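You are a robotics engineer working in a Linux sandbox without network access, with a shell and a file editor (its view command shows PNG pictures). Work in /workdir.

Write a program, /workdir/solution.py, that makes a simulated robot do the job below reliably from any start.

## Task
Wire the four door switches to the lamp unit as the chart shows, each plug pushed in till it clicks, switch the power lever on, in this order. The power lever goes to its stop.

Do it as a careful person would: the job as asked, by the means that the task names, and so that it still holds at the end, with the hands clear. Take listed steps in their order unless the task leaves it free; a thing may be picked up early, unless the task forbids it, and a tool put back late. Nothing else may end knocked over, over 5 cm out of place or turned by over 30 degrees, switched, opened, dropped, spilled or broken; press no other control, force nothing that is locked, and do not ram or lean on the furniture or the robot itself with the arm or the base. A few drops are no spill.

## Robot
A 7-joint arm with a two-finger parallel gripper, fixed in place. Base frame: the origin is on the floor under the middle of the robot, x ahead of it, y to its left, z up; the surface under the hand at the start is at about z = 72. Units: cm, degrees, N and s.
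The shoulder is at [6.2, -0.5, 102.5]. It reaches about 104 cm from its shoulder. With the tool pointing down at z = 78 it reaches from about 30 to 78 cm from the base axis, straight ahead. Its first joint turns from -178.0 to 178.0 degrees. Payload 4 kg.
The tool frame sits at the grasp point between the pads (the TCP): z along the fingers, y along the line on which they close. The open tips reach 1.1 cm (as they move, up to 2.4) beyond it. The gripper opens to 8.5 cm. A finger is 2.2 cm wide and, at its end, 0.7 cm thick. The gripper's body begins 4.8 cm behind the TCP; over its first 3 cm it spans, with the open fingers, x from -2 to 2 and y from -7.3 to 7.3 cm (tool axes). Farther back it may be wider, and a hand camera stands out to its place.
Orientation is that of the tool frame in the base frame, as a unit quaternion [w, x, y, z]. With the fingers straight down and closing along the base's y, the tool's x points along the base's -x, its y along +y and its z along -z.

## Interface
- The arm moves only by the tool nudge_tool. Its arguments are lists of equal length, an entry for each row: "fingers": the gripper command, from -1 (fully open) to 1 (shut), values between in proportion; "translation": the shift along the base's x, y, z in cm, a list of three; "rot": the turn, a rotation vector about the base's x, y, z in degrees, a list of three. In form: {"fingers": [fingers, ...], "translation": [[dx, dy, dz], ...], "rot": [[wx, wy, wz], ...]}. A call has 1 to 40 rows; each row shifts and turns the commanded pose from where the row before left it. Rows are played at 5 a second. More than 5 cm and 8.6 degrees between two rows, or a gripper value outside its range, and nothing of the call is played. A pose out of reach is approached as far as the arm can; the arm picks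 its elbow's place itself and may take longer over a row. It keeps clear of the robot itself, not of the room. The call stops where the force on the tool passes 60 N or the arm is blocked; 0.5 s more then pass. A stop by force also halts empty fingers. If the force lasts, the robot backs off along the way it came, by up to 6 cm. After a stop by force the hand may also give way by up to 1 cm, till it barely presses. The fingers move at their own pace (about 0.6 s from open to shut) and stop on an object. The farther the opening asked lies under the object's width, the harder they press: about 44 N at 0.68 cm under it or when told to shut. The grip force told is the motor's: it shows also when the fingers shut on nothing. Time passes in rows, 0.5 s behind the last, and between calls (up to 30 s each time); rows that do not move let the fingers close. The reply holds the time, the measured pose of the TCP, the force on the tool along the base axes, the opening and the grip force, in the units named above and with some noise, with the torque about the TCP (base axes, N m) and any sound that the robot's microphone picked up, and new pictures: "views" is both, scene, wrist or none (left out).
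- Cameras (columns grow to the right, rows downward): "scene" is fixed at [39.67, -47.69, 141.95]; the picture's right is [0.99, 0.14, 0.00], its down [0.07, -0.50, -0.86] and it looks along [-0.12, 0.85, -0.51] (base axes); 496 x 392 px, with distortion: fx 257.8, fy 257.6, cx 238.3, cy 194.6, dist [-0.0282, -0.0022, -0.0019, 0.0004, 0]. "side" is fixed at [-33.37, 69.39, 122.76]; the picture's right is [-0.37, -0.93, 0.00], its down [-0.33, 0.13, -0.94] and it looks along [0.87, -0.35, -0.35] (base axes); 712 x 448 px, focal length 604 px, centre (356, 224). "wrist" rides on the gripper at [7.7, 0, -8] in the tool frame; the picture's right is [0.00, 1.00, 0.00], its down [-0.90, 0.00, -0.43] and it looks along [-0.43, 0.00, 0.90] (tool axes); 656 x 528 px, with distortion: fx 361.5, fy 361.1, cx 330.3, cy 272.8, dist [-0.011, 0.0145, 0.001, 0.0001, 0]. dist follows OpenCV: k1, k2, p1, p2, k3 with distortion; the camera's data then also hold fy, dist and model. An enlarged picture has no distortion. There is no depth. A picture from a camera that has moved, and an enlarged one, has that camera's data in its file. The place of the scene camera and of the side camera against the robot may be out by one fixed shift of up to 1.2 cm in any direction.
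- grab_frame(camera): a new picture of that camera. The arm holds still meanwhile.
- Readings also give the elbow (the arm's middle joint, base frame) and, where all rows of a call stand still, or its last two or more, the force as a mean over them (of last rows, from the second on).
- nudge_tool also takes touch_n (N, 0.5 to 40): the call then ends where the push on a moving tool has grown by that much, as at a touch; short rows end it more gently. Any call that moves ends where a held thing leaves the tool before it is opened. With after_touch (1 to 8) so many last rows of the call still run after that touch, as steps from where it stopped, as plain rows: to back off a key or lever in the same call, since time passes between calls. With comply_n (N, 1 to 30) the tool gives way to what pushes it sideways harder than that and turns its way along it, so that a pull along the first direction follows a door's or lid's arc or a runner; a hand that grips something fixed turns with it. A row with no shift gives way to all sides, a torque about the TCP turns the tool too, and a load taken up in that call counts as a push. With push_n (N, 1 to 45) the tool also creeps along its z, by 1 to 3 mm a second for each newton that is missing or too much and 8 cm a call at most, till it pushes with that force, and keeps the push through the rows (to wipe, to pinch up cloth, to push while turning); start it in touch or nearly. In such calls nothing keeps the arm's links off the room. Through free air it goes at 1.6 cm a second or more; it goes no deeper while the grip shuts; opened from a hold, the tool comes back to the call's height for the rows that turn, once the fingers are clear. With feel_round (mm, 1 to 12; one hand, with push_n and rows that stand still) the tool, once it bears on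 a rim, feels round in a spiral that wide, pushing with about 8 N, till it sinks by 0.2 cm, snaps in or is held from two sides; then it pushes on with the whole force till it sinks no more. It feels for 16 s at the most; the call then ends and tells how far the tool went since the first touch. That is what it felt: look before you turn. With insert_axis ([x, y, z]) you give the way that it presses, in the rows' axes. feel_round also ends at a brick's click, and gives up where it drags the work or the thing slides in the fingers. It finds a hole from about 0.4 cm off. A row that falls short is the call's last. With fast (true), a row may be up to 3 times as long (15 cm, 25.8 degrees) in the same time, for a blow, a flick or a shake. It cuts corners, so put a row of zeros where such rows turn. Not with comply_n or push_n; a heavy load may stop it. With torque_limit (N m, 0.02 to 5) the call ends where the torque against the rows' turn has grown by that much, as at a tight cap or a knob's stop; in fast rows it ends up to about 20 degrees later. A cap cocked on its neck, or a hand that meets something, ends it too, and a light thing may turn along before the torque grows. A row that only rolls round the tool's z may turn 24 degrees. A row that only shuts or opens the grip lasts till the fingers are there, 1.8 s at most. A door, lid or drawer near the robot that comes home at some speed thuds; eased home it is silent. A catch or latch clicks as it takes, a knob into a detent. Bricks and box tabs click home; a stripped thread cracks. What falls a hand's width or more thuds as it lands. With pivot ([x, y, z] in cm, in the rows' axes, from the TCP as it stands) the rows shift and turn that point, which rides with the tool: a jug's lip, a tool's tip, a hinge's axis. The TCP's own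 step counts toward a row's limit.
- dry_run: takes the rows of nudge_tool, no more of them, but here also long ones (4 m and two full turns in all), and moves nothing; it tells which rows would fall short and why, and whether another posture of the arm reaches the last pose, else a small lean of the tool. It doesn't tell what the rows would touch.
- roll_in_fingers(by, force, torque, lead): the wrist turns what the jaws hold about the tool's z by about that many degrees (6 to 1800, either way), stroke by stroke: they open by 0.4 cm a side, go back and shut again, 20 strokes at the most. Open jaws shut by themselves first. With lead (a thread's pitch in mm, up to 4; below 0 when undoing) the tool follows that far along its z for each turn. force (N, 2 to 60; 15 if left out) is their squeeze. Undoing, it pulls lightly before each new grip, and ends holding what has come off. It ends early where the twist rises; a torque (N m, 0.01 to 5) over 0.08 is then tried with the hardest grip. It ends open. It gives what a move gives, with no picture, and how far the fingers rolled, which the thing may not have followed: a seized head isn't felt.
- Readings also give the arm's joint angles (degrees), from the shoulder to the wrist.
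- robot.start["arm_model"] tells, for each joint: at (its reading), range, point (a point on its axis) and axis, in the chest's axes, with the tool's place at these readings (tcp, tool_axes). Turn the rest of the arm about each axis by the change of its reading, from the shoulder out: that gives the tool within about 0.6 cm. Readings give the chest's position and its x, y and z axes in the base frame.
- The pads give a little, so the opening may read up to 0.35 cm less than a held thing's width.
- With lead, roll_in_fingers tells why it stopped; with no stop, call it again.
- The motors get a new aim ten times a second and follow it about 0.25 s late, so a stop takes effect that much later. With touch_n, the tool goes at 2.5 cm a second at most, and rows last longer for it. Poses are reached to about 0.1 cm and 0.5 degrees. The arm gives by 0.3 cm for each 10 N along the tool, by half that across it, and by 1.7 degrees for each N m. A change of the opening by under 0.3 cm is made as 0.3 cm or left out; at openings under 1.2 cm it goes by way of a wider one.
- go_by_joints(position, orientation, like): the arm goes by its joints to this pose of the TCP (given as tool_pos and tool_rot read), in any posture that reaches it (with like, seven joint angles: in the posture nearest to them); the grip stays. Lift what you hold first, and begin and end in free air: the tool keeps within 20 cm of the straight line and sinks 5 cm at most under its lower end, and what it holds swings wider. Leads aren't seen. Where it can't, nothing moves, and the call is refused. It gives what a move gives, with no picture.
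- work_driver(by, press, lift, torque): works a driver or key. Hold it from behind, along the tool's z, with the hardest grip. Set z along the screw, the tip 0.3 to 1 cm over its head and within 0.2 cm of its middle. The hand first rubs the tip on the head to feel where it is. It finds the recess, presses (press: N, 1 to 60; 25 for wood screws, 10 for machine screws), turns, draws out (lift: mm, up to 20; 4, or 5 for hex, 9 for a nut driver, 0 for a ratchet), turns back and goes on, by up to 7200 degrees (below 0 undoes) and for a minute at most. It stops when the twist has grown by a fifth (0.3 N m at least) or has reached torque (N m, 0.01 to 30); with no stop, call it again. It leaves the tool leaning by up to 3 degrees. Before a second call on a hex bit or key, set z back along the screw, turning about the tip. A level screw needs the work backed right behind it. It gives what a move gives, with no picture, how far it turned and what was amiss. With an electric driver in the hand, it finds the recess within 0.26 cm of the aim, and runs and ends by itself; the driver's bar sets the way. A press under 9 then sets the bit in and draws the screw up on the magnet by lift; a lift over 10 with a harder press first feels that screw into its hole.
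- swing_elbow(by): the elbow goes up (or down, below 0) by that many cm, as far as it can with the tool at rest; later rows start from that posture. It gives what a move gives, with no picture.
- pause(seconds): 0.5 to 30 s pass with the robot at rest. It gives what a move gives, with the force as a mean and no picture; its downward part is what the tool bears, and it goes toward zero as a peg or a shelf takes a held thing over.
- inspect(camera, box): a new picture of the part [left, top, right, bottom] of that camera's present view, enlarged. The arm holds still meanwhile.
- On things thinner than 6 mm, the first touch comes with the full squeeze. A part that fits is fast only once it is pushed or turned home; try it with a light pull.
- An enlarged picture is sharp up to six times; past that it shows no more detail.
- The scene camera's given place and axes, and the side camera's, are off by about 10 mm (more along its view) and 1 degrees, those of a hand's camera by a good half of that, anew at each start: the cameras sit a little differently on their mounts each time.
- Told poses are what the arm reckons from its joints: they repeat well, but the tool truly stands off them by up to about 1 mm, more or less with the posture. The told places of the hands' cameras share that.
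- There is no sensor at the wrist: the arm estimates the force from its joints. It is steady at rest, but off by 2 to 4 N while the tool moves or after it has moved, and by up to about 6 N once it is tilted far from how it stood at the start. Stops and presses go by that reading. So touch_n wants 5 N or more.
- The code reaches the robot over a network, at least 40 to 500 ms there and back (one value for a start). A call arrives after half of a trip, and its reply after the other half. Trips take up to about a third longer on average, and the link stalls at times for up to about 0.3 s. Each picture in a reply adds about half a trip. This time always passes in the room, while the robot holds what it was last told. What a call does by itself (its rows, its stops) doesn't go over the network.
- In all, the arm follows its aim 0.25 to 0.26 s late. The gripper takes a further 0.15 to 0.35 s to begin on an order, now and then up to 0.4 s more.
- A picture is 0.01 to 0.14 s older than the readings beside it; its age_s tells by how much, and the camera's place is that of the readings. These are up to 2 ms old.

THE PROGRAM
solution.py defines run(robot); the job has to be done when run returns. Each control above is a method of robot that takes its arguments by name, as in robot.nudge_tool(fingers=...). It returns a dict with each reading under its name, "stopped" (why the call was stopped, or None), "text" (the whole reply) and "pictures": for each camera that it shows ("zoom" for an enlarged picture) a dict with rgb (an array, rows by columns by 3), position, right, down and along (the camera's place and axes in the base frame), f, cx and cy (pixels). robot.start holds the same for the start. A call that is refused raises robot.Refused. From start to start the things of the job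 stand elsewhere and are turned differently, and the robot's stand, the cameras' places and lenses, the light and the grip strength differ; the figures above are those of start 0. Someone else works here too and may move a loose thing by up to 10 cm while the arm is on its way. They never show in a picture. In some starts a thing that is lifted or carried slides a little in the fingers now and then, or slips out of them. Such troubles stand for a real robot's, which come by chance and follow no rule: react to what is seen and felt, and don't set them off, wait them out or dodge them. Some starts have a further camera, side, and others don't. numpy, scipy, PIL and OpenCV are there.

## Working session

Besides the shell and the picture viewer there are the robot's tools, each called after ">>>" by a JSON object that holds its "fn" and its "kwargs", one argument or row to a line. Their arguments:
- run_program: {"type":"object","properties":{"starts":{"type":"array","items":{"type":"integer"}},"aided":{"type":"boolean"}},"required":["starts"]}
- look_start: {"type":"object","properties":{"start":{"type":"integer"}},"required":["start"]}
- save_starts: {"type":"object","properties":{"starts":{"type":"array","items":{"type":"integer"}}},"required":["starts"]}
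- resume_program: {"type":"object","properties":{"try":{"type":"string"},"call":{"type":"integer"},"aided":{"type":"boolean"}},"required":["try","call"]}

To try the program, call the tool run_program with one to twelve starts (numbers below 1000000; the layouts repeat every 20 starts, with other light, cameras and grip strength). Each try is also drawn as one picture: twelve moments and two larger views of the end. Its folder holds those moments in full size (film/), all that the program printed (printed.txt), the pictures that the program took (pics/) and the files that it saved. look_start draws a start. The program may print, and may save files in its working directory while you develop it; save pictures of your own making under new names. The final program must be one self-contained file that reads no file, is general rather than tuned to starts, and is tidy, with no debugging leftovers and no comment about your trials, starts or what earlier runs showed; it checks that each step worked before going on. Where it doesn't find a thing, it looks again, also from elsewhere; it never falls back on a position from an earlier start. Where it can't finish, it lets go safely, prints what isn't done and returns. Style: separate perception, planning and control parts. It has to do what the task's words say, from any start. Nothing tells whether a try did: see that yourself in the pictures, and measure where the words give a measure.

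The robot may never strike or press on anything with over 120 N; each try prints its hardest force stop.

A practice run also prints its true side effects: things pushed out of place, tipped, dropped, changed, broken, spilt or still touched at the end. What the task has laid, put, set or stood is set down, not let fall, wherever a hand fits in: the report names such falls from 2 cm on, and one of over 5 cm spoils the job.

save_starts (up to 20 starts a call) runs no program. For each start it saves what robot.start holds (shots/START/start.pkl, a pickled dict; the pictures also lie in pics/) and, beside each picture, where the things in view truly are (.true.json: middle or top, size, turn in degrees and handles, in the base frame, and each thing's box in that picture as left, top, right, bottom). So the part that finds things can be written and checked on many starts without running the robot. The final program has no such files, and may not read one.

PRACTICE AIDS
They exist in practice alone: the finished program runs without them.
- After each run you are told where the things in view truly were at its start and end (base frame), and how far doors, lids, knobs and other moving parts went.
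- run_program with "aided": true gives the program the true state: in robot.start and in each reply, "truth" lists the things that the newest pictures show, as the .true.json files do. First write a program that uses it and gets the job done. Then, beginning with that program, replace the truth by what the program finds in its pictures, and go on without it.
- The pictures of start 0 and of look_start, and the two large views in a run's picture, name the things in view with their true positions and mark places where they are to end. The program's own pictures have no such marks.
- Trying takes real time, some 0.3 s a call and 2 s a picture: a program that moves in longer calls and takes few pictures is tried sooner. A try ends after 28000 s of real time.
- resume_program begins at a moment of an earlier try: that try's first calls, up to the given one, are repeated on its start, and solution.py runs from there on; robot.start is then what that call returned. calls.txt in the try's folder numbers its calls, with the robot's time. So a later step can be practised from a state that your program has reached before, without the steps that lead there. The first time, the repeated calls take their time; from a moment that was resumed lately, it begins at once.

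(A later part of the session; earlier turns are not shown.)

```bash
cd /workdir; cat src/p3_leads.py src/p4_plan.py
```

```text
# ======================================================================================
# Perception: plugs, cords and clutter
# ======================================================================================

def plug_parts():
    """The convex parts of a plug in its own frame: body, nose, boot and a stub of cord."""
    def ring(radius, y):
        angles = np.radians(np.arange(0, 360, 45))
        return np.stack([radius * np.cos(angles), np.full(8, y), radius * np.sin(angles)], -1)

    def rounded(low, high, radius):
        return np.concatenate([corners(low + inset, high - inset) for inset in radius * (1 - np.eye(3))])

    body, nose = np.array(BODY) / 2, np.array(NOSE) / 2
    return [rounded(-body, body, 0.1),
            rounded(vec(-nose[0], body[1], -nose[2]), vec(nose[0], NOSE_TIP, nose[2]), 0.04),
            np.concatenate([ring(0.40, -body[1]), ring(0.26, -BOOT_END)]),
            np.concatenate([ring(CORD_RADIUS, -BOOT_END), ring(CORD_RADIUS, -BOOT_END - 0.7)])]


PLUG_PARTS = plug_parts()
PLUG_POINTS = np.concatenate(PLUG_PARTS)
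PART_ENDS = np.cumsum([len(points) for points in PLUG_PARTS])[:-1]


class Patch:
    """The part of a view around one plug, against which poses of the plug are tried."""

    def __init__(self, view, colour, middle, per_cm, visible=None):
        self.view, self.per_cm = view, per_cm
        self.zoom = per_cm / view.scale(middle)
        self.side = int(9 * per_cm)
        self.corner = view.project(middle) - self.side / 2 / self.zoom
        shift = np.float32([[self.zoom, 0, -self.zoom * self.corner[0]], [0, self.zoom, -self.zoom * self.corner[1]]])
        layers = view.clear if visible is None else visible, view.maps[colour], view.maps["black"], view.maps["table"]
        self.visible, self.tinted, self.black, self.table = (
            cv2.warpAffine(layer, shift, (self.side, self.side)) for layer in layers)
        self.gains = [(2 * share - 1) * self.visible for share in (self.tinted, self.black)]

    def drawn(self, plug):
        """A label picture of the plug: 1 body, 2 nose, 3 boot, 4 cord."""
        pixels = (self.view.project(PLUG_POINTS @ plug.axes.T + plug.pos) - self.corner) * self.zoom
        parts = np.split(np.clip(pixels * 16, -1e5, 1e5).round().astype(np.int32), PART_ENDS)
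        labels = np.zeros((self.side, self.side), np.uint8)
        nose_nearest = (self.view.pos - plug.pos) @ plug.axes[:, 1] > BODY[1] / 2
        boot_nearest = (self.view.pos - plug.pos) @ plug.axes[:, 1] < -BODY[1] / 2
        for part in (3, 2, 0, 1) if nose_nearest else (1, 0, 2, 3) if boot_nearest else (3, 2, 1, 0):
            cv2.fillConvexPoly(labels, cv2.convexHull(parts[part]), part + 1, cv2.LINE_8, 4)
        return labels

    def score(self, plug):
        labels = self.drawn(plug)
        black = (labels == 2) | (labels == 3)
        return (self.gains[0][(labels > 0) & ~black].sum() + 1.5 * self.gains[1][black].sum()) / self.per_cm ** 2

    def likeness(self, plug):
        """From 0 to 1: how well the body, the black ends and the surroundings agree with this pose."""
        labels = self.drawn(plug)
        around = cv2.dilate((labels > 0).astype(np.uint8), np.ones((int(1.6 * self.per_cm),) * 2, np.uint8))

        def share(image, mask):
            return (image * self.visible)[mask].sum() / max(mask.sum(), 1)

        ends = share(self.black, (labels == 2) | (labels == 3))
        ground = share(self.table, (around > 0) & (labels == 0))
        return share(self.tinted, labels == 1) * ramp(ends, -0.1, 0.6) * ramp(ground, 0.0, 0.3)


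def climb(score, start, steps, rounds):
    """Pattern search for the highest score, halving the steps that many times."""
    best, steps = np.array(start, float), np.array(steps, float)
    top = score(best)
    moves = [np.diag(steps)[i] for i in np.flatnonzero(steps)]
    moves += [a + sign * b for a, b in combinations(moves, 2) for sign in (1, -1)] if len(moves) <= 3 else []
    for shrink in 0.5 ** np.arange(rounds):
        for _ in range(12):
            before = top
            for move, sign in product(moves, (shrink, -shrink)):
                value = score(best + sign * move)
                if value > top:
                    best, top = best + sign * move, value
            if top == before:
                break
    return best, top


def fit_lying(patch, guess, rounds):
    """The best pose near the guess for a plug that lies on the table, and its score."""
    def plug(values):
        return replace(guess, pos=vec(values[0], values[1], guess.pos[2]), yaw=wrap(values[2]))

    values, top = climb(lambda v: patch.score(plug(v)), [*guess.pos[:2], guess.yaw], [0.3, 0.3, 8], rounds)
    return plug(values), top


def lying(place, yaw):
    return Plug(vec(place[0], place[1], BODY[2] / 2), yaw)


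def distinct(plugs):
    kept = []
    for plug in sorted(plugs, key=lambda p: -p.match):
        if all(norm(plug.pos - other.pos) > 1.3 for other in kept):
            kept.append(plug)
    return kept


def find_plugs(view, colour, sheet, free):
    """The plugs of that colour that lie on the sheet's free cells, best match first."""
    tinted = view.sample(view.maps[colour] * view.clear, sheet.points + 0.9 * UP) * free
    tinted *= sheet.points[..., 1] > view.station.edge - 0.5
    solid = cv2.morphologyEx((tinted > 0.5).astype(np.uint8), cv2.MORPH_CLOSE, sheet.disc(0.5))
    depth = cv2.distanceTransform(solid, cv2.DIST_L2, 5) * sheet.step
    wide = cv2.dilate((depth > 2.2).astype(np.uint8), sheet.disc(7.0))
    filled = cv2.GaussianBlur(solid.astype(np.float32), (0, 0), 0.6 / sheet.step) * (depth > 0.55) * (wide == 0)
    plugs = []
    for _ in range(14):
        if filled.max() < 0.6:
            break
        row, column = np.unravel_index(filled.argmax(), filled.shape)
        cv2.circle(filled, (int(column), int(row)), int(1.3 / sheet.step), 0, -1)
        seed = sheet.place([column, row])
        patch = Patch(view, colour, lying(seed, 0).pos, 12)
        guesses = sorted((lying(seed, yaw) for yaw in range(0, 360, 20)), key=patch.score)[-3:]
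        plug, _ = max((fit_lying(patch, guess, 2) for guess in guesses), key=lambda fit: fit[1])
        plugs.append(replace(plug, match=patch.likeness(plug)))
    return distinct([plug for plug in plugs if plug.match > (0.6 if colour == "white" else 0.42)])


def refine_plug(view, colour, rough):
    """A plug's exact pose on the table, from a close view."""
    patch = Patch(view, colour, rough.pos, 36)
    plug, _ = fit_lying(patch, lying(rough.pos, rough.yaw), 5)
    return replace(plug, match=patch.likeness(plug))


def cord_strength(view, colour, sheet):
    """From -1 (surely not) through 0 (unseen) to 1: whether that colour's cord lies on each cell."""
    points = sheet.points + 1.5 * CORD_RADIUS * UP
    tinted = view.sample(view.maps[colour], points)
    if colour == "white":
        light = view.sample(view.rgb[..., 0].astype(np.float32), points)
        ridge = light - cv2.morphologyEx(light, cv2.MORPH_OPEN, sheet.disc(0.9))
        tinted = tinted * ramp(ridge / (light + 1), 0.1, 0.3)
    return (2 * ramp(tinted, 0.05, 0.5) - 1) * view.sample(view.clear, points)


def mosaic(views, sheet, layer):
    """One layer over the sheet, each cell taken from the view that shows it best."""
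    result, best = np.zeros(sheet.points.shape[:2], np.float32), 0.0
    for view in views:
        quality = view.pos[2] / norm(sheet.points - view.pos) ** 2 * (view.sample(view.clear, sheet.points) > 0.99)
        result, best = np.where(quality > best, layer(view), result), np.maximum(quality, best)
    return result


def trace_cord(strength, sheet, start, yaw, step=0.5):
    """Follow a cord from a point along a yaw by beam search: its points, as far as it shows."""
    strength = cv2.GaussianBlur(cv2.dilate(strength, sheet.disc(0.45)), (0, 0), 0.2 / sheet.step)
    bends = np.linspace(-28, 28, 9)
    paths, yaws, scores = start[None, None] * FLAT, np.array([yaw], float), np.zeros(1)
    best, top = paths[0], 0.0
    for _ in range(int(CORD_LENGTH / step)):
        yaws = (yaws[:, None] + bends).ravel()
        tips = np.repeat(paths[:, -1], len(bends), 0) + step * ahead(yaws)
        gain = sheet.read(strength, tips, -1.0) - 0.1 - np.tile((bends / 25) ** 2, len(paths))
        scores = np.repeat(scores, len(bends)) + gain
        order = np.argsort(-scores)
        _, first = np.unique(np.c_[tips[order, :2] / 0.3, yaws[order] / 10].round(), axis=0, return_index=True)
        keep = order[np.sort(first)[:300]]
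        paths = np.concatenate([paths[keep // len(bends)], tips[keep, None]], 1)
        yaws, scores = yaws[keep], scores[keep]
        if scores[0] > top:
            best, top = paths[0], scores[0]
    return best


def locate_cord(view, colour, place, yaw):
    """The exact place and yaw of the piece of cord near that place, or None."""
    sheet = Sheet.level((place[0] - 4, place[0] + 4), (place[1] - 4, place[1] + 4), 0.0, 0.06)
    strength = cv2.GaussianBlur(cord_strength(view, colour, sheet), (0, 0), 0.15 / sheet.step)
    shifts, turns = (grid.ravel() for grid in np.meshgrid(np.arange(-1.6, 1.61, 0.05), np.arange(-36, 37, 3)))
    middles = place * FLAT + shifts[:, None] * ahead(yaw + 90)
    lines = middles[:, None] + np.linspace(-1.2, 1.2, 13)[:, None] * ahead(yaw + turns)[:, None]
    scores = sheet.read(strength, lines).mean(1)
    best = (scores - 0.1 * np.abs(shifts)).argmax()
    return (middles[best], yaw + turns[best]) if scores[best] > 0.2 else None


def lead_stuff(view):
    """How much each pixel looks like a piece of some lead."""
    bright = view.maps["white"] * ramp(view.maps["light"], 0.95, 1.1)
    return np.maximum.reduce([bright, view.maps["red"], view.maps["yellow"], view.maps["green"]]) * view.clear


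def clutter_seen(view, sheet):
    """Per cell: 1 where something bulky stands, 0 where the table is free, NaN where the view does not tell."""
    known = view.sample(view.clear, sheet.points) > 0.99
    free = np.maximum.reduce([view.maps[name] for name in ("table", "red", "yellow", "green")])
    free = (view.sample(free, sheet.points) > 0.5) & known
    _, labels, stats, _ = cv2.connectedComponentsWithStats(free.astype(np.uint8), connectivity=4)
    free &= stats[labels, cv2.CC_STAT_AREA] * sheet.step ** 2 > 9
    bulky = cv2.morphologyEx((known & ~free).astype(np.uint8), cv2.MORPH_OPEN, sheet.disc(3.8)) > 0
    doubtful = cv2.morphologyEx((~free).astype(np.uint8), cv2.MORPH_OPEN, sheet.disc(3.8)) > 0
    on_table = sheet.points[..., 1] > view.station.edge + 0.5
    return np.where(bulky, 1.0, np.where(doubtful | ~known, np.nan, 0.0)) * on_table


@dataclass
class Scene:
    """What the newest views show of the table."""
    sheet: Sheet
    clutter: np.ndarray
    views: list = field(default_factory=list)
    plugs: dict = field(default_factory=lambda: {colour: [] for colour in COLOURS})
    seen: np.ndarray = None

    @classmethod
    def empty(cls, station):
        left, right = station.row_span()
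        sheet = Sheet.level((left - 26, right + 26), (station.edge - 4, 36), 0.0, 0.15)
        return cls(sheet, np.zeros(sheet.points.shape[:2], np.float32))

    def renewed(self):
        """A scene in which only the standing clutter is remembered."""
        return Scene(self.sheet, self.clutter)

    def add(self, view):
        self.views.append(view)
        found = clutter_seen(view, self.sheet)
        self.seen = found if self.seen is None else np.fmin(self.seen, found)
        self.clutter = np.where(np.isnan(self.seen), self.clutter, self.seen).astype(np.float32)
        free = cv2.dilate(self.clutter, self.sheet.disc(1.0)) < 0.5
        for colour in COLOURS:
            self.plugs[colour] = distinct(self.plugs[colour] + find_plugs(view, colour, self.sheet, free))

    def cord(self, colour):
        return mosaic(self.views, self.sheet, lambda view: cord_strength(view, colour, self.sheet))

    def others(self, plug):
        return [other for plugs in self.plugs.values() for other in plugs if norm(other.pos - plug.pos) > 1.2]


def fit_held(view, colour, guess):
    """The pose of a plug between the fingers, which can shift and tip only in their plane."""
    visible = 1.0 - cv2.dilate(view.fingers, np.ones((9, 9), np.uint8))
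    patch = Patch(view, colour, guess.pos, 60, visible.astype(np.float32))
    sight = (guess.pos - view.pos) / norm(guess.pos - view.pos)
    across = np.cross(guess.axes[:, 0], sight)

    def plug(values):
        return replace(guess, pos=guess.pos + values[0] * across + values[1] * sight, pitch=guess.pitch + values[2])

    def score(values):
        return patch.score(plug(values)) - 0.1 * values[1] ** 2 - 2e-4 * values[2] ** 2

    held = plug(climb(score, np.zeros(3), [0.3, 0.3, 6], 5)[0])
    labels = patch.drawn(held)
    return replace(held, match=np.average(patch.tinted, weights=patch.visible * (labels == 1) + 1e-6))


def beside_plug(view, plug, opening):
    """Whether a piece of some lead lies where the fingers will come down and close on the plug."""
    across = np.arange(BODY[0] / 2 + 0.4, opening / 2 + 0.8, 0.1)
    x, y = np.meshgrid(np.r_[-across, across], np.arange(-1.7, 1.0, 0.1))
    points = (plug.pos * FLAT + 0.3 * UP) + x[..., None] * plug.axes[:, 0] + y[..., None] * plug.axes[:, 1]
    return view.sample(lead_stuff(view), points).sum() * 0.01 > 0.12


def seated_depth(view, colour, socket, yaw):
    """How far the plug at a socket stands out from being home, and how well it shows there."""
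    def plug(values):
        return Plug(socket - (BODY[1] / 2 + values[0]) * ahead(yaw) + values[1] * ahead(yaw - 90), yaw)

    patch = Patch(view, colour, plug([0, 0]).pos, 36, 1.0 - view.fingers.astype(np.float32))

    def shares(values):
        labels = patch.drawn(plug(values))
        return patch.tinted[labels == 1].mean(), patch.black[labels == 3].mean()

    values, _ = climb(lambda v: sum(shares(v)), [0.2, 0.0], [0.3, 0.1], 4)
    return values[0], min(shares(values))


def lever_lean(view):
    """How far to the right of its pivot the lever's red handle shows, or None."""
    sheet = Sheet.level((-3.5, 3.5), (LEVER_PIVOT[1] - 2, LEVER_PIVOT[1] + 2), FITTINGS_TOP - 0.6, 0.08)
    red = view.sample(view.maps["red"], sheet.points)
    return np.average(sheet.points[..., 0], weights=red) if red.sum() * sheet.step ** 2 > 0.4 else None


# ======================================================================================
# Planning
# ======================================================================================

TRAVEL_Z = 15.0         # the TCP's height at which the empty hand clears all on the bench
CARRY_Z = 3.5           # a carried plug's height
HURDLE_Z = 6.5          # its height over the cords that hang from the sockets
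LANE_Y = -10.5          # where plugs are carried along the fronts of the boxes
PAD_SETBACK = 0.35      # the pads' middle lies this far behind the middle of a plug's body
PINCH_OPENING = 1.7
WRIST_REACH = 70.0
YAW_LIMIT = 135.0


def reach_margin(station, pose):
    return WRIST_REACH - norm(station.frame.outer(pose.outer(vec(0, 0, -TOOL_LENGTH))) - SHOULDER)


def looking_at(station, target, distance, yaw=0.0, pitch=0.0):
    """The pose from which the hand camera looks at the target, leaning more if the arm is too short."""
    for lean in np.arange(pitch, 46.0, 5.0):
        pose = Pose(np.zeros(3), yaw, lean)
        pose = replace(pose, pos=target - pose.outer(CAMERA_PLACE + distance * CAMERA_AXIS))
        if reach_margin(station, pose) > 1.0:
            break
    return pose


def calibration_poses(station):
    """Frontal views of each box first, then slanted ones, then one of both boxes."""
    fronts = [box.origin + SOCKET_Z * UP for box in sorted(station.boxes.values(), key=lambda b: b.origin[0])]
    poses = [looking_at(station, front, 23, 0, 10) for front in fronts]
    poses += [looking_at(station, fronts[side], 23, yaw, pitch)
              for side, yaw, pitch in ((1, -40, 30), (1, 40, 0), (0, 40, 30), (0, -40, 0))]
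    return poses + [looking_at(station, np.mean(fronts, 0), 31, 0, 10)]


def overview_targets(station):
    left, right = station.row_span()
    return [vec(left + 3, -8), vec(right - 4, -8), vec(left - 5, 11), vec(right + 4, 11),
            vec((left + right) / 2, -8), vec((left + right) / 2, 15)]


def next_lead(colours, wiring, scene, station):
    """Leads in front of the boxes come first, so that later ones lie on top; then the shorter run."""
    def rank(colour):
        behind = any(plug.pos[1] > 0 for plug in scene.plugs[colour][:2])
        return behind, norm(np.subtract(*[station.socket(*place) for place in wiring[colour].items()]))

    return min(colours, key=rank)


def choose_plug(plugs, places, station):
    """Which plug goes next, and to which (box, index), so that the cord does not cross itself."""
    if len(places) == 1 or len(plugs) == 1:
        return plugs[0], max(places, key=lambda place: norm(station.socket(*place) - plugs[0].pos))
    rightwards = ahead(np.mean([plug.yaw for plug in plugs]) - 90)
    pairs = zip(sorted(plugs, key=lambda plug: plug.pos @ rightwards),
                sorted(places, key=lambda place: station.socket(*place)[0]))
    return max(pairs, key=lambda pair: abs(station.socket(*pair[1])[0] - pair[0].pos[0]))


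def hand_points(opening):
    """Points on the surface of the fingers, the gripper's body, the wrist and the camera (tool frame)."""
    outline = finger_outline(opening)
    levels = np.arange(outline[0, 3], outline[-1, 3], -0.4)
    half, outer = (np.interp(-levels, -outline[:, 3], outline[:, column]) for column in (0, 2))
    points = [np.stack([x * half, y * outer, levels], -1) for x, y in product((-1, 0, 1), (-1, -0.5, 0, 0.5, 1))]
    circle = ahead(np.arange(0, 360, 30))
    points += [circle * (3.9 if z > -13 else 4.9) + z * UP for z in np.arange(-7.8, -36, -2.0)]
    points += [corners((x, -2, -10.5), (x + 2, 2, -5.8)) for x in (3.7, 5.7, 7.7)]
    return np.concatenate(points + [corners((-6.5, -2, -13), (-4, 2, -8))])


def box_distance(points, low, high):
    """Signed distance from points to a box with these corners, in as many dimensions as the points have."""
    size = points.shape[-1]
    beyond = np.maximum(low[:size] - points, points - high[:size])
    return norm(np.maximum(beyond, 0)) + np.minimum(beyond.max(-1), 0)


def plug_distance(points, middle, yaw):
    """Distance on the table from points to the axis of a lying plug."""
    offset, axis = (points - middle)[..., :2], ahead(yaw)[..., :2]
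    return norm(offset - np.clip((offset * axis).sum(-1), -BODY[1] / 2, BODY[1] / 2 + 0.6)[..., None] * axis)


class Room:
    """What the hand must keep clear of: the boxes, the plugs in them, and the clutter."""
    LOW_CLUTTER = 4.6       # height taken for clutter near the boxes; farther back it is taken as tall
    TALL_FROM_Y = 18.0

    def __init__(self, station, scene, filled):
        self.station, self.scene = station, scene
        self.boxes = station.solids()
        self.solids = self.boxes + [(socket - vec(0.8, 4.5, SOCKET_Z), socket + vec(0.8, 0, 0.7))
                                    for socket in (station.socket(*place) for place in filled)]
        tall = scene.sheet.points[..., 1] > self.TALL_FROM_Y
        self.low, self.tall = (
            np.minimum(cv2.distanceTransform((scene.clutter * part < 0.5).astype(np.uint8), cv2.DIST_L2, 5), 999)
            * scene.sheet.step for part in (~tall, tall))

    def clearance(self, pose, opening):
        points = pose.outer(hand_points(opening))
        low, tall = (self.scene.sheet.read(distances, points, 99.0) for distances in (self.low, self.tall))
        gaps = [box_distance(points, *solid) for solid in self.solids]
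        gaps += [np.maximum(low, points[:, 2] - self.LOW_CLUTTER), np.maximum(tall, points[:, 2] - 28)]
        return np.min(gaps)

    def allows(self, pose, opening, margin=0.35):
        return (abs(pose.yaw) <= YAW_LIMIT and reach_margin(self.station, pose) > 0
                and reach_margin(self.station, pose.at_height(TRAVEL_Z)) > -1
                and self.clearance(pose, opening) > margin)

    def trouble(self, middles, yaws, neighbours):
        """Roughly by how many cm plugs lying like this would miss being easy to pick up."""
        def around(half, back, front):
            return np.stack([middles + (x * ahead(yaws - 90) + y * ahead(yaws))[..., :2]
                             for x, y in product((-half, 0, half), (back, front))])

        def worst(gaps, wanted):
            return np.maximum(wanted - gaps.min(0), 0)

        hand, fingers = around(4.6, -2.5, 1.5), around(2.0, -1.3, 0.8)
        radius = norm(middles - self.station.frame.inner(SHOULDER)[:2])
        total = np.maximum(radius - 73, 0) + np.maximum(np.abs(wrap(yaws)) - 115, 0) / 10
        total = total + 3 * np.maximum(self.station.edge + 4 - middles[..., 1], 0)
        total = total + worst(np.min([box_distance(hand, *solid) for solid in self.solids], 0), 1.8)
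        total = total + worst(self.scene.sheet.read(np.minimum(self.low, self.tall - 3), fingers), 2.5)
        return total + sum(1.5 * worst(plug_distance(fingers, *neighbour), 2.2) for neighbour in neighbours)


@dataclass(frozen=True)
class Grasp:
    pose: Pose
    opening: float


def fingers_on(point, yaw, pitch, tip_height):
    """The pose whose axis runs through the point, with the fingertips' lowest edge at that height."""
    lean = np.radians(pitch)
    height = tip_height + fingertip_reach(1.6) * np.cos(lean) + abs(np.sin(lean))
    return Pose(point * FLAT - ahead(yaw) * np.tan(lean) * (height - point[2]) + height * UP, yaw, pitch)


def grasp_of(plug, pitch, opening, tip_height=0.15):
    return Grasp(fingers_on(plug.along(-PAD_SETBACK), plug.yaw, pitch, tip_height), opening)


def fingers_clear(pose, opening, plugs):
    """Whether the fingertips come down beside all of these plugs."""
    tips = pose.outer([(x, side * (opening / 2 + y), fingertip_reach(opening) - 0.5)
                       for x, y, side in product((-1.1, 0, 1.1), (0, 0.8), (-1, 1))])
    return all(plug_distance(tips, plug.pos, plug.yaw).min() > BODY[0] / 2 + 0.1 for plug in plugs)


def plan_grasp(room, plug):
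    """A grasp from which the plug can go straight into a socket, or None."""
    for pitch, opening in product((10, 15, 5, 20, 25, 0), (3.0, 2.3)):
        grasp = grasp_of(plug, pitch, opening)
        if room.allows(grasp.pose, opening) and fingers_clear(grasp.pose, opening, room.scene.others(plug)):
            return grasp
    return None


def plan_pinch(room, point, yaw):
    """A pose for pinching the cord that runs through the point along that yaw, or None."""
    plugs = [plug for plugs in room.scene.plugs.values() for plug in plugs]
    headings = sorted((wrap(yaw), wrap(yaw + 180)), key=abs)
    for (pitch, skew), heading in product(((0, 0), (8, 0), (-8, 0), (15, 0), (8, 20), (8, -20), (22, 0),
                                           (15, 25), (15, -25)), headings):
        lowest = point * FLAT + CORD_RADIUS * UP + np.clip(pitch / 25, -0.8, 0.8) * ahead(heading + skew)
        pose = fingers_on(lowest, heading + skew, pitch, 0.0)
        if room.allows(pose, PINCH_OPENING, 0.5) and fingers_clear(pose, PINCH_OPENING, plugs):
            return pose
    return None


def trailed(chain, pulls, solids):
    """Where a chain of points ends up when its first point is pulled straight by each of these shifts."""
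    lengths = norm(np.diff(chain, axis=0))
    points = np.repeat(chain[:, None], len(pulls), 1)
    for share in np.linspace(0, 1, 17)[1:]:
        points[0] = chain[0] + share * pulls
        for index, length in enumerate(lengths, 1):
            link = points[index] - points[index - 1]
            moved = points[index - 1] + link * np.minimum(1, length / (norm(link) + 1e-9))[:, None]
            for low, high in solids:
                exits = np.c_[low[:2] - 0.5 - moved, high[:2] + 0.5 - moved]
                inside = np.flatnonzero((exits[:, :2] < 0).all(1) & (exits[:, 2:] > 0).all(1))
                way = np.abs(exits[inside]).argmin(1)
                moved[inside, way % 2] += exits[inside, way]
            points[index] = moved
    return points


def dragged_plug(plug, cord, pulls, solids):
    """Middles and yaws of a plug after its cord, given from the plug outwards, is pulled at the far end."""
    chain = np.concatenate([cord[:0:-3], [plug.along(-BOOT_END), plug.along(1.2)]])[:, :2]
    hitch, tail = trailed(chain, pulls, solids)[-2:]
    yaws = yaw_of(tail - hitch)
    return hitch + BOOT_END * ahead(yaws)[:, :2], yaws


@dataclass(frozen=True)
class Drag:
    point: np.ndarray       # on the cord
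    yaw: float              # of the cord there
    pull: np.ndarray


DRAG_LIFT = 1.8


def plan_drag(room, plug, cord, partner, anchor, tried):
    """The pull on the cord that best frees the plug. The cord's other end is a lying plug or a socket."""
    ways = np.array([length * ahead(yaw) for length in (4, 6, 9, 12, 16, 21) for yaw in range(0, 360, 20)])
    footprints = room.boxes[::2]
    standing = [(other.pos[:2], other.yaw) for other in room.scene.others(plug) if other is not partner]
    options = []
    for index in range(4, min(len(cord) - 2, 56), 3):
        point, yaw = cord[index], yaw_of(cord[index + 2] - cord[index - 2])
        pose = plan_pinch(room, point, yaw)
        if pose is None:
            continue
        run = norm(np.diff(cord[:index + 1], axis=0)).sum()
        middles, yaws = dragged_plug(plug, cord[:index + 1], ways[:, :2], footprints)
        cost = 0.04 * norm(ways) + 0.06 * run + 1.5 * sum(norm(point - earlier) < 2.5 for earlier in tried)
        beside = []
        if partner is not None:
            beside = [dragged_plug(partner, cord[index:][::-1], ways[:, :2], footprints)]
            cost += 0.25 * room.trouble(*beside[0], [])
        if anchor is not None:
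            cost += 99 * (norm((point + ways - anchor) * FLAT) > CORD_LENGTH - run)
        cost += room.trouble(middles, yaws, standing + beside) + 99 * (point[1] + ways[:, 1] < room.station.edge + 2)
        options += [(value, pose, Drag(point, yaw, way)) for value, way in zip(cost, ways) if value < 60]
    for _, pose, drag in sorted(options, key=lambda option: option[0])[:400]:
        shares = np.linspace(0, 1, int(norm(drag.pull) / 2.5) + 2)
        if all(room.allows(pose.moved(DRAG_LIFT * UP + share * drag.pull), 0.5, 0.5) for share in shares[::-1]):
            return drag
    return None


@dataclass(frozen=True)
class Hold:
    """How a plug sits in the hand: its middle in the tool frame, and the tool's pitch at which it is level."""
    offset: np.ndarray
    pitch: float

    @classmethod
    def of(cls, pose, plug):
        return cls(pose.inner(plug.pos) * vec(1, 0, 1), pose.pitch - plug.pitch)

    def plug_at(self, pose):
        return Plug(pose.outer(self.offset), pose.yaw, pose.pitch - self.pitch, pose.roll)

    def pose_for(self, middle, yaw):
        pose = Pose(np.zeros(3), yaw, self.pitch)
        return replace(pose, pos=middle - pose.outer(self.offset))


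def before_socket(station, place, hold, gap):
    """The pose that puts the held plug's nose this far in front of a socket."""
    yaw = station.boxes[place[0]].yaw
    return hold.pose_for(station.socket(*place) - (NOSE_TIP + gap) * ahead(yaw), yaw)


def way_round(station, start, goal):
    """Points on the table that lead from start round the boxes to a goal in front of them."""
    left, right = station.row_span()
    x, y = start[:2]
    stops = [(x, y)]
    if y > -4 and not (left < x < right and y < 0):
        side = min(x, left - 5.0) if x < (left + right) / 2 else max(x, right + 5.0)
        stops += [(side, max(y, BOX_SIZE[1] + 5) if left - 2 < x < right + 2 else min(y, 12.0)), (side, -7.0)]
    x, y = stops[-1]
    if abs(goal[0] - x) > 8:
        stops.append((x + 4 * np.sign(goal[0] - x), np.clip(y, LANE_Y - 2, LANE_Y)))
    stops = np.array([vec(*stop) for stop in stops] + [goal * FLAT])
    return stops[np.r_[True, norm(np.diff(stops, axis=0)) > 1.0]]


def carry_route(station, hold, plug, goal, goal_yaw):
    """Poses that carry a plug low and never tail first, so that its cord trails flat behind it."""
    stops = way_round(station, plug.pos, goal)
    route, yaw = [hold.pose_for(stops[0] + CARRY_Z * UP, plug.yaw)], plug.yaw
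    for start, end in zip(stops, stops[1:]):
        heading = yaw_of(end - start)
        if abs(heading) > 140:
            heading = abs(heading) * np.sign(start[0] - goal[0])
        if norm(end - start) > 4:
            yaw = np.clip(goal_yaw, heading - 65, heading + 65)
        route += [hold.pose_for(point + CARRY_Z * UP, yaw) for point in (start + 0.15 * (end - start), end)]
    return route + [hold.pose_for(stops[-1] + CARRY_Z * UP, goal_yaw)]


def spot_to_lay(room, plug, anchor):
    """A free place and a yaw for laying a held plug down with its cord drawn out straight."""
    left, right = room.station.row_span()
    spots = np.array([vec(x, y) for x in np.arange(left - 6, right + 7, 2.0) for y in (-8, -10, -12, -14)])
    origin = plug.pos if anchor is None else anchor
    yaws = np.clip(yaw_of(spots - origin), -75, 75)
    stretch = norm((spots - origin) * FLAT)
    cost = 0.3 * np.abs(stretch - (CORD_LENGTH - 4)) + 99 * (stretch > CORD_LENGTH - 3)
    cost += room.trouble(spots[:, :2], yaws, [(other.pos[:2], other.yaw) for other in room.scene.others(plug)])
    return spots[cost.argmin()], yaws[cost.argmin()]
```

```bash
cd /workdir; cat src/p5_arm.py src/p6_job.py
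```

```text
# ======================================================================================
# Control: the arm
# ======================================================================================

OPEN, SHUT = 8.5, 0.0


class Arm:
    """Moves the tool through poses of the bench frame and takes its pictures."""

    def __init__(self, robot):
        self.robot, self.station = robot, None
        self.reading = robot.start
        self.opening = OPEN
        self.last_shot = self.shot()
        self.elbow_side = -1

    @property
    def tool_rot(self):
        return Rot.from_quat(np.roll(self.reading["tool_rot"], -1))

    @property
    def pose(self):
        frame = self.station.frame
        yaw, roll, pitch = (frame.rot.inv() * self.tool_rot * FINGERS_DOWN.inv()).as_euler("ZYX", degrees=True)
        return Pose(frame.inner(self.reading["tool_pos"]), yaw, pitch, roll)

    @property
    def width(self):
        return self.reading["grip_width"]

    @property
    def force(self):
        return self.station.frame.rot.inv().apply(self.reading.get("mean force", self.reading["ft_force"]))

    @property
    def stopped(self):
        return bool(self.reading["stopped"])

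    def heard(self, sound):
        return any(sound in line for line in self.reading["text"].splitlines() if line.startswith("heard"))

    def is_at(self, pose, within=0.5):
        return norm(self.pose.pos - pose.pos) < within and (pose.rot * self.pose.rot.inv()).magnitude() < 0.05

    def shot(self, picture=None):
        picture = self.reading["pictures"]["wrist"] if picture is None else picture
        return Shot(picture, np.array(self.reading["tool_pos"], float), self.tool_rot, self.width)

    def rows(self, path, step, turn=8.0):
        """Rows of (shift, turn) in the base frame that lead from the present pose through the path."""
        rows, here, to_base = [], self.pose, self.station.frame.rot
        for goal in path:
            angles = np.array([[pose.yaw, pose.pitch, pose.roll] for pose in (here, goal)])
            count = int(max(norm(goal.pos - here.pos) / step, norm(angles[1] - angles[0]) / turn * 1.1)) + 1
            way = [Pose(pos, *angle) for pos, angle in
                   zip(np.linspace(here.pos, goal.pos, count + 1), np.linspace(*angles, count + 1))]
            rows += [(to_base.apply(b.pos - a.pos), to_base.apply((b.rot * a.rot.inv()).as_rotvec(degrees=True)))
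                     for a, b in zip(way, way[1:])]
            here = goal
        return rows

    def arguments(self, rows):
        return {"fingers": [1 - 2 * self.opening / OPEN] * len(rows),
                "translation": [shift.tolist() for shift, _ in rows], "rot": [turn.tolist() for _, turn in rows]}

    def play(self, rows, **options):
        for first in range(0, len(rows), 40):
            self.reading = self.robot.nudge_tool(**self.arguments(rows[first:first + 40]), **options)
            if self.stopped or "out of reach" in self.reading["text"]:
                break

    def move(self, *path, step=4.0, **options):
        self.play(self.rows(path, step), **options)

    def shift(self, by, step, **options):
        """Shift the commanded pose, whatever load the tool is under."""
        count = int(norm(by) / step) + 1
        self.play([(self.station.frame.rot.apply(by) / count, np.zeros(3))] * count, **options)

    def rest(self, rows=1, **options):
        self.play([(np.zeros(3), np.zeros(3))] * rows, **options)

    def settle(self, pose):
        """Close in on a pose. The corrections are damped, as the joints overshoot on tiny steps."""
        self.move(pose, step=1.0)
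        for _ in range(2):
            if not self.is_at(pose, 0.06):
                self.play([(0.6 * shift, 0.6 * turn) for shift, turn in self.rows([pose], 1.0)])

    def grip(self, opening):
        self.opening = opening
        self.rest(3)

    def look(self):
        self.rest(views="wrist")
        self.last_shot = self.shot()
        return View(self.last_shot, self.station)

    def look_closely(self, point_in_tool, zoom):
        """An enlarged view around a point that rides with the tool."""
        shot = self.last_shot
        view = View(shot, self.station)
        pixel = view.project(self.station.frame.inner(shot.tool_pos + shot.tool_rot.apply(point_in_tool)))
        half = view.size / zoom / 2
        pixel = np.clip(pixel, half, view.size - half)
        reply = self.robot.inspect(camera="wrist", box=[int(edge) for edge in (*(pixel - half), *(pixel + half))])
        return View(self.shot(reply["pictures"]["zoom"]), self.station)

    def take_posture(self, pose):
        """Go to a pose high over the bench with the wrist turned over, which leaves it room to turn both ways."""
        frame = self.station.frame
        for side, shift in product((self.elbow_side, -self.elbow_side), (vec(0, 0), vec(0, -5, 5), vec(8, 3, 2))):
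            place = frame.outer(pose.pos + shift)
            bearing = np.degrees(np.arctan2(place[1], place[0] - SHOULDER[0]))
            like = [bearing + 30 * side, 35, 55 * side, 80, 150 * side, -78, 20 * side]
            try:
                self.reading = self.robot.go_by_joints(
                    position=place.tolist(), orientation=np.roll((frame.rot * pose.rot).as_quat(), 1).tolist(), like=like)
            except self.robot.Refused:
                continue
            self.elbow_side = side
            return True
        return False

    def travel(self, goal, opening=OPEN):
        """Take the empty hand up, over and down to a pose; tells whether it got there."""
        for attempt in range(2):
            here = self.pose
            if here.pos[2] < TRAVEL_Z - 0.5:
                self.move(here.at_height(TRAVEL_Z), step=3.0)
            self.opening = opening
            self.move(goal.at_height(max(goal.pos[2], TRAVEL_Z)), goal)
            if self.is_at(goal):
                return True
            if attempt == 0:
                self.change_elbow()
        return False

    def change_elbow(self):
        home = Pose(vec(self.station.frame.inner(SHOULDER)[0], self.station.edge + 8, 34))
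        self.move(self.pose.at_height(max(self.pose.pos[2], 24)), home)
        self.elbow_side *= -1
        self.take_posture(home)


# ======================================================================================
# Control: the job
# ======================================================================================

class Job:
    def __init__(self, robot):
        self.arm = Arm(robot)
        self.scene = None
        self.wiring = None
        self.filled = {}                # (box, index) -> colour
        self.last_seen = {}             # colour -> where its loose plugs last lay
        self.switched_on = False

    @property
    def station(self):
        return self.arm.station

    def room(self):
        return Room(self.station, self.scene, self.filled)

    def view_from(self, pose):
        self.arm.travel(pose)
        return self.arm.look()

    def open_places(self, colour):
        return [place for place in self.wiring[colour].items() if place not in self.filled]

    # ---- finding out where things are

    def find_station(self):
        start = self.arm.robot.start
        frame = find_bench([self.arm.last_shot] + [self.arm.shot(picture) for picture in start["pictures"].values()])
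        if frame is None:
            raise GiveUp("the bench was not found")
        self.arm.station = Station(frame)
        if not self.arm.take_posture(Pose(vec(0, 8, 36))):
            raise GiveUp("the arm found no posture for working at the bench")
        boxes = {}
        for x, y, z in ((0, 8, 36), (0, 14, 28), (-18, 10, 32), (18, 10, 32), (-32, 6, 36), (32, 6, 36)):
            boxes.update(find_boxes(self.view_from(Pose(vec(x, y, z)))))
            if len(boxes) == 2:
                self.arm.station = centred_on_lamp(Station(frame, boxes))
                return
        raise GiveUp("the lamp unit and the door switches were not found")

    def measure_sockets(self):
        """Calibrate on the sockets; returns the writing over each of them."""
        survey = self.arm.last_shot
        for _ in range(2):
            shots = [self.view_from(pose).shot for pose in calibration_poses(self.station)]
            self.arm.station, misfit = calibrate(self.station, shots + [survey])
            if misfit < 0.08:
                names = sorted(self.station.boxes, key=lambda name: self.station.boxes[name].origin[0])
                return {name: socket_labels(View(shot, self.station), name) for name, shot in zip(names, shots)}
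        raise GiveUp("the sockets could not be measured")

    def read_wiring(self, labels):
        middle = np.mean(self.station.row_span())
        for shift, distance in ((0, 52), (-12, 54), (12, 54), (0, 44), (-24, 54), (24, 54)):
            view = self.view_from(looking_at(self.station, vec(middle + shift, 34, 16), distance, 0, 40))
            self.wiring = read_chart(view, labels)
            if self.wiring:
                return
        raise GiveUp("the chart could not be read")

    def overview(self, target):
        self.scene.add(self.view_from(looking_at(self.station, target, 34, 0, -10)))

    def survey_table(self):
        self.scene = Scene.empty(self.station)
        for target in overview_targets(self.station)[:4]:
            self.overview(target)
        self.note_plugs()

    def note_plugs(self):
        self.last_seen.update({colour: np.mean([plug.pos for plug in plugs[:2]], 0)
                               for colour, plugs in self.scene.plugs.items() if plugs})

    def loose_plugs(self, colour):
        """The plugs of that colour on the table, leaving out what is really a plug in its socket."""
        def in_socket(plug):
            sockets = [self.station.socket(*place) for place, owner in self.filled.items() if owner == colour]
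            return any(norm(np.cross(socket - 1.3 * vec(0, 1) - view.pos, plug.pos - view.pos))
                       < 1.5 * norm(plug.pos - view.pos) for socket in sockets for view in self.scene.views)

        plugs = [plug for plug in self.scene.plugs[colour] if not in_socket(plug)]
        return plugs[:len(self.open_places(colour))]

    def search(self, colour):
        """Look afresh for the lead's loose plugs, from one place after another until all are seen."""
        self.scene = self.scene.renewed()
        near = self.last_seen.get(colour, np.zeros(3))
        for target in sorted(overview_targets(self.station), key=lambda target: norm(target - near)):
            self.overview(target)
            plugs = self.loose_plugs(colour)
            if len(plugs) == len(self.open_places(colour)) and plugs[-1].match > 0.5:
                break
        self.note_plugs()
        return plugs

    # ---- handling a lead

    def lower_onto(self, pose):
        """Bring the fingertips down to a pose, gently for the last part; tells how far above it they stopped."""
        self.arm.move(pose.moved(6 * UP), step=3.0)
        self.arm.move(pose.moved(1.6 * UP), step=1.0, touch_n=12)
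        if not self.arm.stopped:
            self.arm.move(pose, step=0.25, touch_n=7)
        return self.arm.pose.pos[2] - pose.pos[2]

    def let_go(self, opening):
        self.arm.grip(opening)
        self.arm.move(self.arm.pose.at_height(TRAVEL_Z), step=2.0)

    def pick(self, colour, plug, grasp):
        """Grip a lying plug after a close look. Returns the hold, or None if it is not in the hand."""
        arm = self.arm
        if not arm.travel(grasp.pose.at_height(TRAVEL_Z), grasp.opening):
            return None
        view = arm.look()
        seen = refine_plug(view, colour, plug)
        if seen.match < 0.6 or norm(seen.pos - plug.pos) > 1.2:
            return None
        tip_height = 0.55 if beside_plug(view, seen, grasp.opening) else 0.15
        grasp = grasp_of(seen, grasp.pose.pitch, grasp.opening, tip_height)
        if self.room().clearance(grasp.pose, grasp.opening) < 0.1:
            return None
        short = self.lower_onto(grasp.pose)
        if short < 0.5:
            if arm.stopped:
                arm.shift(0.15 * UP, 0.2)
            arm.grip(SHUT)
            if BODY[2] - 0.15 < arm.width < BODY[0] + 0.6:
                return Hold.of(arm.pose, seen)
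        self.let_go(grasp.opening)
        return None

    def check_hold(self, colour, hold):
        """How the plug sits in the hand now, or None if it is no longer there."""
        if abs(self.arm.width - BODY[0]) > 0.2:
            return None
        pose = self.arm.pose
        plug = fit_held(self.arm.look_closely(hold.offset, 2.6), colour, hold.plug_at(pose))
        return Hold.of(pose, plug) if plug.match > 0.5 else None

    def push_home(self, place, hold):
        """Push the held plug into the socket; tells whether it clicked in."""
        arm, yaw = self.arm, self.station.boxes[place[0]].yaw
        inward = ahead(yaw)

        def depth():
            return (hold.plug_at(arm.pose).along(NOSE_TIP) - self.station.socket(*place)) @ inward

        arm.settle(before_socket(self.station, place, hold, 0.5))
        arm.shift(2.0 * inward, 0.12, touch_n=7)
        clicked = arm.heard("snap")
        if not clicked and depth() < 0.35:
            arm.rest(4, push_n=24, feel_round=6, insert_axis=self.station.frame.rot.apply(inward).tolist())
            clicked = arm.heard("snap")
        if not clicked and depth() > 0.35:
            arm.shift(4.0 * inward, 0.15, touch_n=38)
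            clicked = arm.heard("snap")
        return clicked and depth() > NOSE[1] - 0.35

    def anchor(self, colour):
        """Where the lead's cord leaves the plug that is already in, or None."""
        return next((self.station.socket(*place) - (BOOT_END + BODY[1] / 2) * ahead(0)
                     for place, owner in self.filled.items() if owner == colour), None)

    def carry(self, hold, goal, yaw):
        """Carry the held plug to a point in front of the boxes; tells whether it came all the way."""
        arm = self.arm
        route = carry_route(self.station, hold, hold.plug_at(arm.pose), goal, yaw)
        arm.move(*route, step=2.0, touch_n=14)
        return arm.is_at(route[-1])

    def put_down(self, colour, hold):
        arm = self.arm
        plug = hold.plug_at(arm.pose)
        if arm.width > 1.0:
            arm.move(arm.pose.moved((BODY[2] / 2 - plug.pos[2]) * UP), step=0.4, touch_n=7)
        self.let_go(3.0)
        self.last_seen[colour] = plug.pos

    def lay_out(self, colour, hold, plug):
        """Draw the cord out straight and lay the plug down, whereupon the cord's twist turns it flat."""
        self.carry(hold, *spot_to_lay(self.room(), plug, self.anchor(colour)))
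        self.put_down(colour, hold)

    def plug_in(self, colour, plug, place, grasp):
        arm, socket = self.arm, self.station.socket(*place)
        hold = self.pick(colour, plug, grasp)
        if hold is None:
            return False
        if abs(arm.width - BODY[0]) > 0.15:
            self.lay_out(colour, hold, plug)
            return False
        first = self.check_hold(colour, hold)
        came = self.carry(hold, vec(socket[0], LANE_Y + 1.5), self.station.boxes[place[0]].yaw)
        second = self.check_hold(colour, hold)
        if not came or first is None or second is None:
            self.put_down(colour, hold)
            return False
        for _ in range(2):
            ready = before_socket(self.station, place, hold, 1.0)
            over = (HURDLE_Z - SOCKET_Z) * UP
            arm.move(arm.pose.at_height(ready.pos[2] + over[2]), ready.moved(over), ready, step=1.0)
            if self.push_home(place, hold):
                self.let_go(2.8)
                self.filled[place] = colour
                return True
            arm.shift(-2.0 * ahead(0), 0.3)
        arm.move(ready.moved(over), ready.moved(over - 4 * ahead(0)), step=1.0)
        self.lay_out(colour, hold, plug)
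        return False

    def drag(self, colour, drag):
        """Pinch the cord, pull it along just over the table and let it go."""
        arm, room = self.arm, self.room()
        pose = plan_pinch(room, drag.point, drag.yaw)
        if not arm.travel(pose.at_height(TRAVEL_Z), PINCH_OPENING):
            return
        found = locate_cord(arm.look(), colour, drag.point, drag.yaw)
        pose = found and plan_pinch(room, *found)
        if not pose:
            return
        arm.move(pose.at_height(TRAVEL_Z))
        if self.lower_onto(pose.moved(-0.2 * UP)) < 0.7:
            arm.shift(0.12 * UP, 0.2)
            arm.grip(SHUT)
            if 0.08 < arm.width < 0.6:
                lifted = arm.pose.moved(DRAG_LIFT * UP)
                arm.move(lifted, lifted.moved(drag.pull), lifted.moved(drag.pull - (DRAG_LIFT - 0.6) * UP), step=1.2)
        self.let_go(PINCH_OPENING)

    def free(self, colour, plug, plugs, tried):
        partner = next((other for other in plugs if other is not plug), None)
        self.overview(plug.along(-8) * FLAT)
        cord = trace_cord(self.scene.cord(colour), self.scene.sheet, plug.along(-BOOT_END), plug.yaw + 180)
        drag = plan_drag(self.room(), plug, cord, partner, self.anchor(colour), tried)
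        if drag is None:
            return
        tried.append(drag.point)
        self.drag(colour, drag)
        self.last_seen[colour] = plug.pos + drag.pull / 2

    def wire(self, colour):
        tried = []
        for _ in range(8):
            places = self.open_places(colour)
            if not places:
                return
            plugs = self.search(colour)
            if not plugs:
                continue
            plug, place = choose_plug(plugs, places, self.station)
            grasp = plan_grasp(self.room(), plug)
            if grasp is None:
                self.free(colour, plug, plugs, tried)
            elif self.plug_in(colour, plug, place, grasp) and len(places) == 2:
                socket = self.station.socket(*place)
                slack = self.last_seen[colour] - socket
                self.last_seen[colour] = socket + slack * min(1.0, CORD_LENGTH / norm(slack))
        if self.open_places(colour):
            raise GiveUp(f"the {colour} lead could not be plugged in")

    def check_sockets(self):
        for name, box in self.station.boxes.items():
            view = self.view_from(looking_at(self.station, box.outer(vec(0, -2, SOCKET_Z)), 24, box.yaw, -10))
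            for (owner, index), colour in list(self.filled.items()):
                if owner == name:
                    print(colour, seated_depth(view, colour, self.station.socket(name, index), box.yaw))

    # ---- the lever

    def switch_on(self):
        arm = self.arm
        start = Pose(LEVER_PIVOT + vec(-3.4, 0, 4.0))
        for _ in range(2):
            arm.travel(start.at_height(TRAVEL_Z), SHUT)
            arm.move(start, step=0.5, touch_n=7)
            arm.shift(vec(3.3, 0), 0.1, touch_n=9)
            arm.shift(vec(-1.0, 0), 0.3)
            lean = lever_lean(self.view_from(looking_at(self.station, LEVER_PIVOT + 2.3 * UP, 22, 0, -15)))
            print("lean", lean)
            if lean is not None and lean > 0.6:
                self.switched_on = True
                return

    def run(self):
        self.find_station()
        self.read_wiring(self.measure_sockets())
        self.survey_table()
        order = self.scene
        waiting = list(self.wiring)
        while waiting:
            colour = next_lead(waiting, self.wiring, order, self.station)
            self.wire(colour)
            waiting.remove(colour)
        self.check_sockets()
        self.switch_on()


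def run(robot):
    job = Job(robot)
    try:
        job.run()
    except GiveUp as reason:
        print("Not done:", reason)
```

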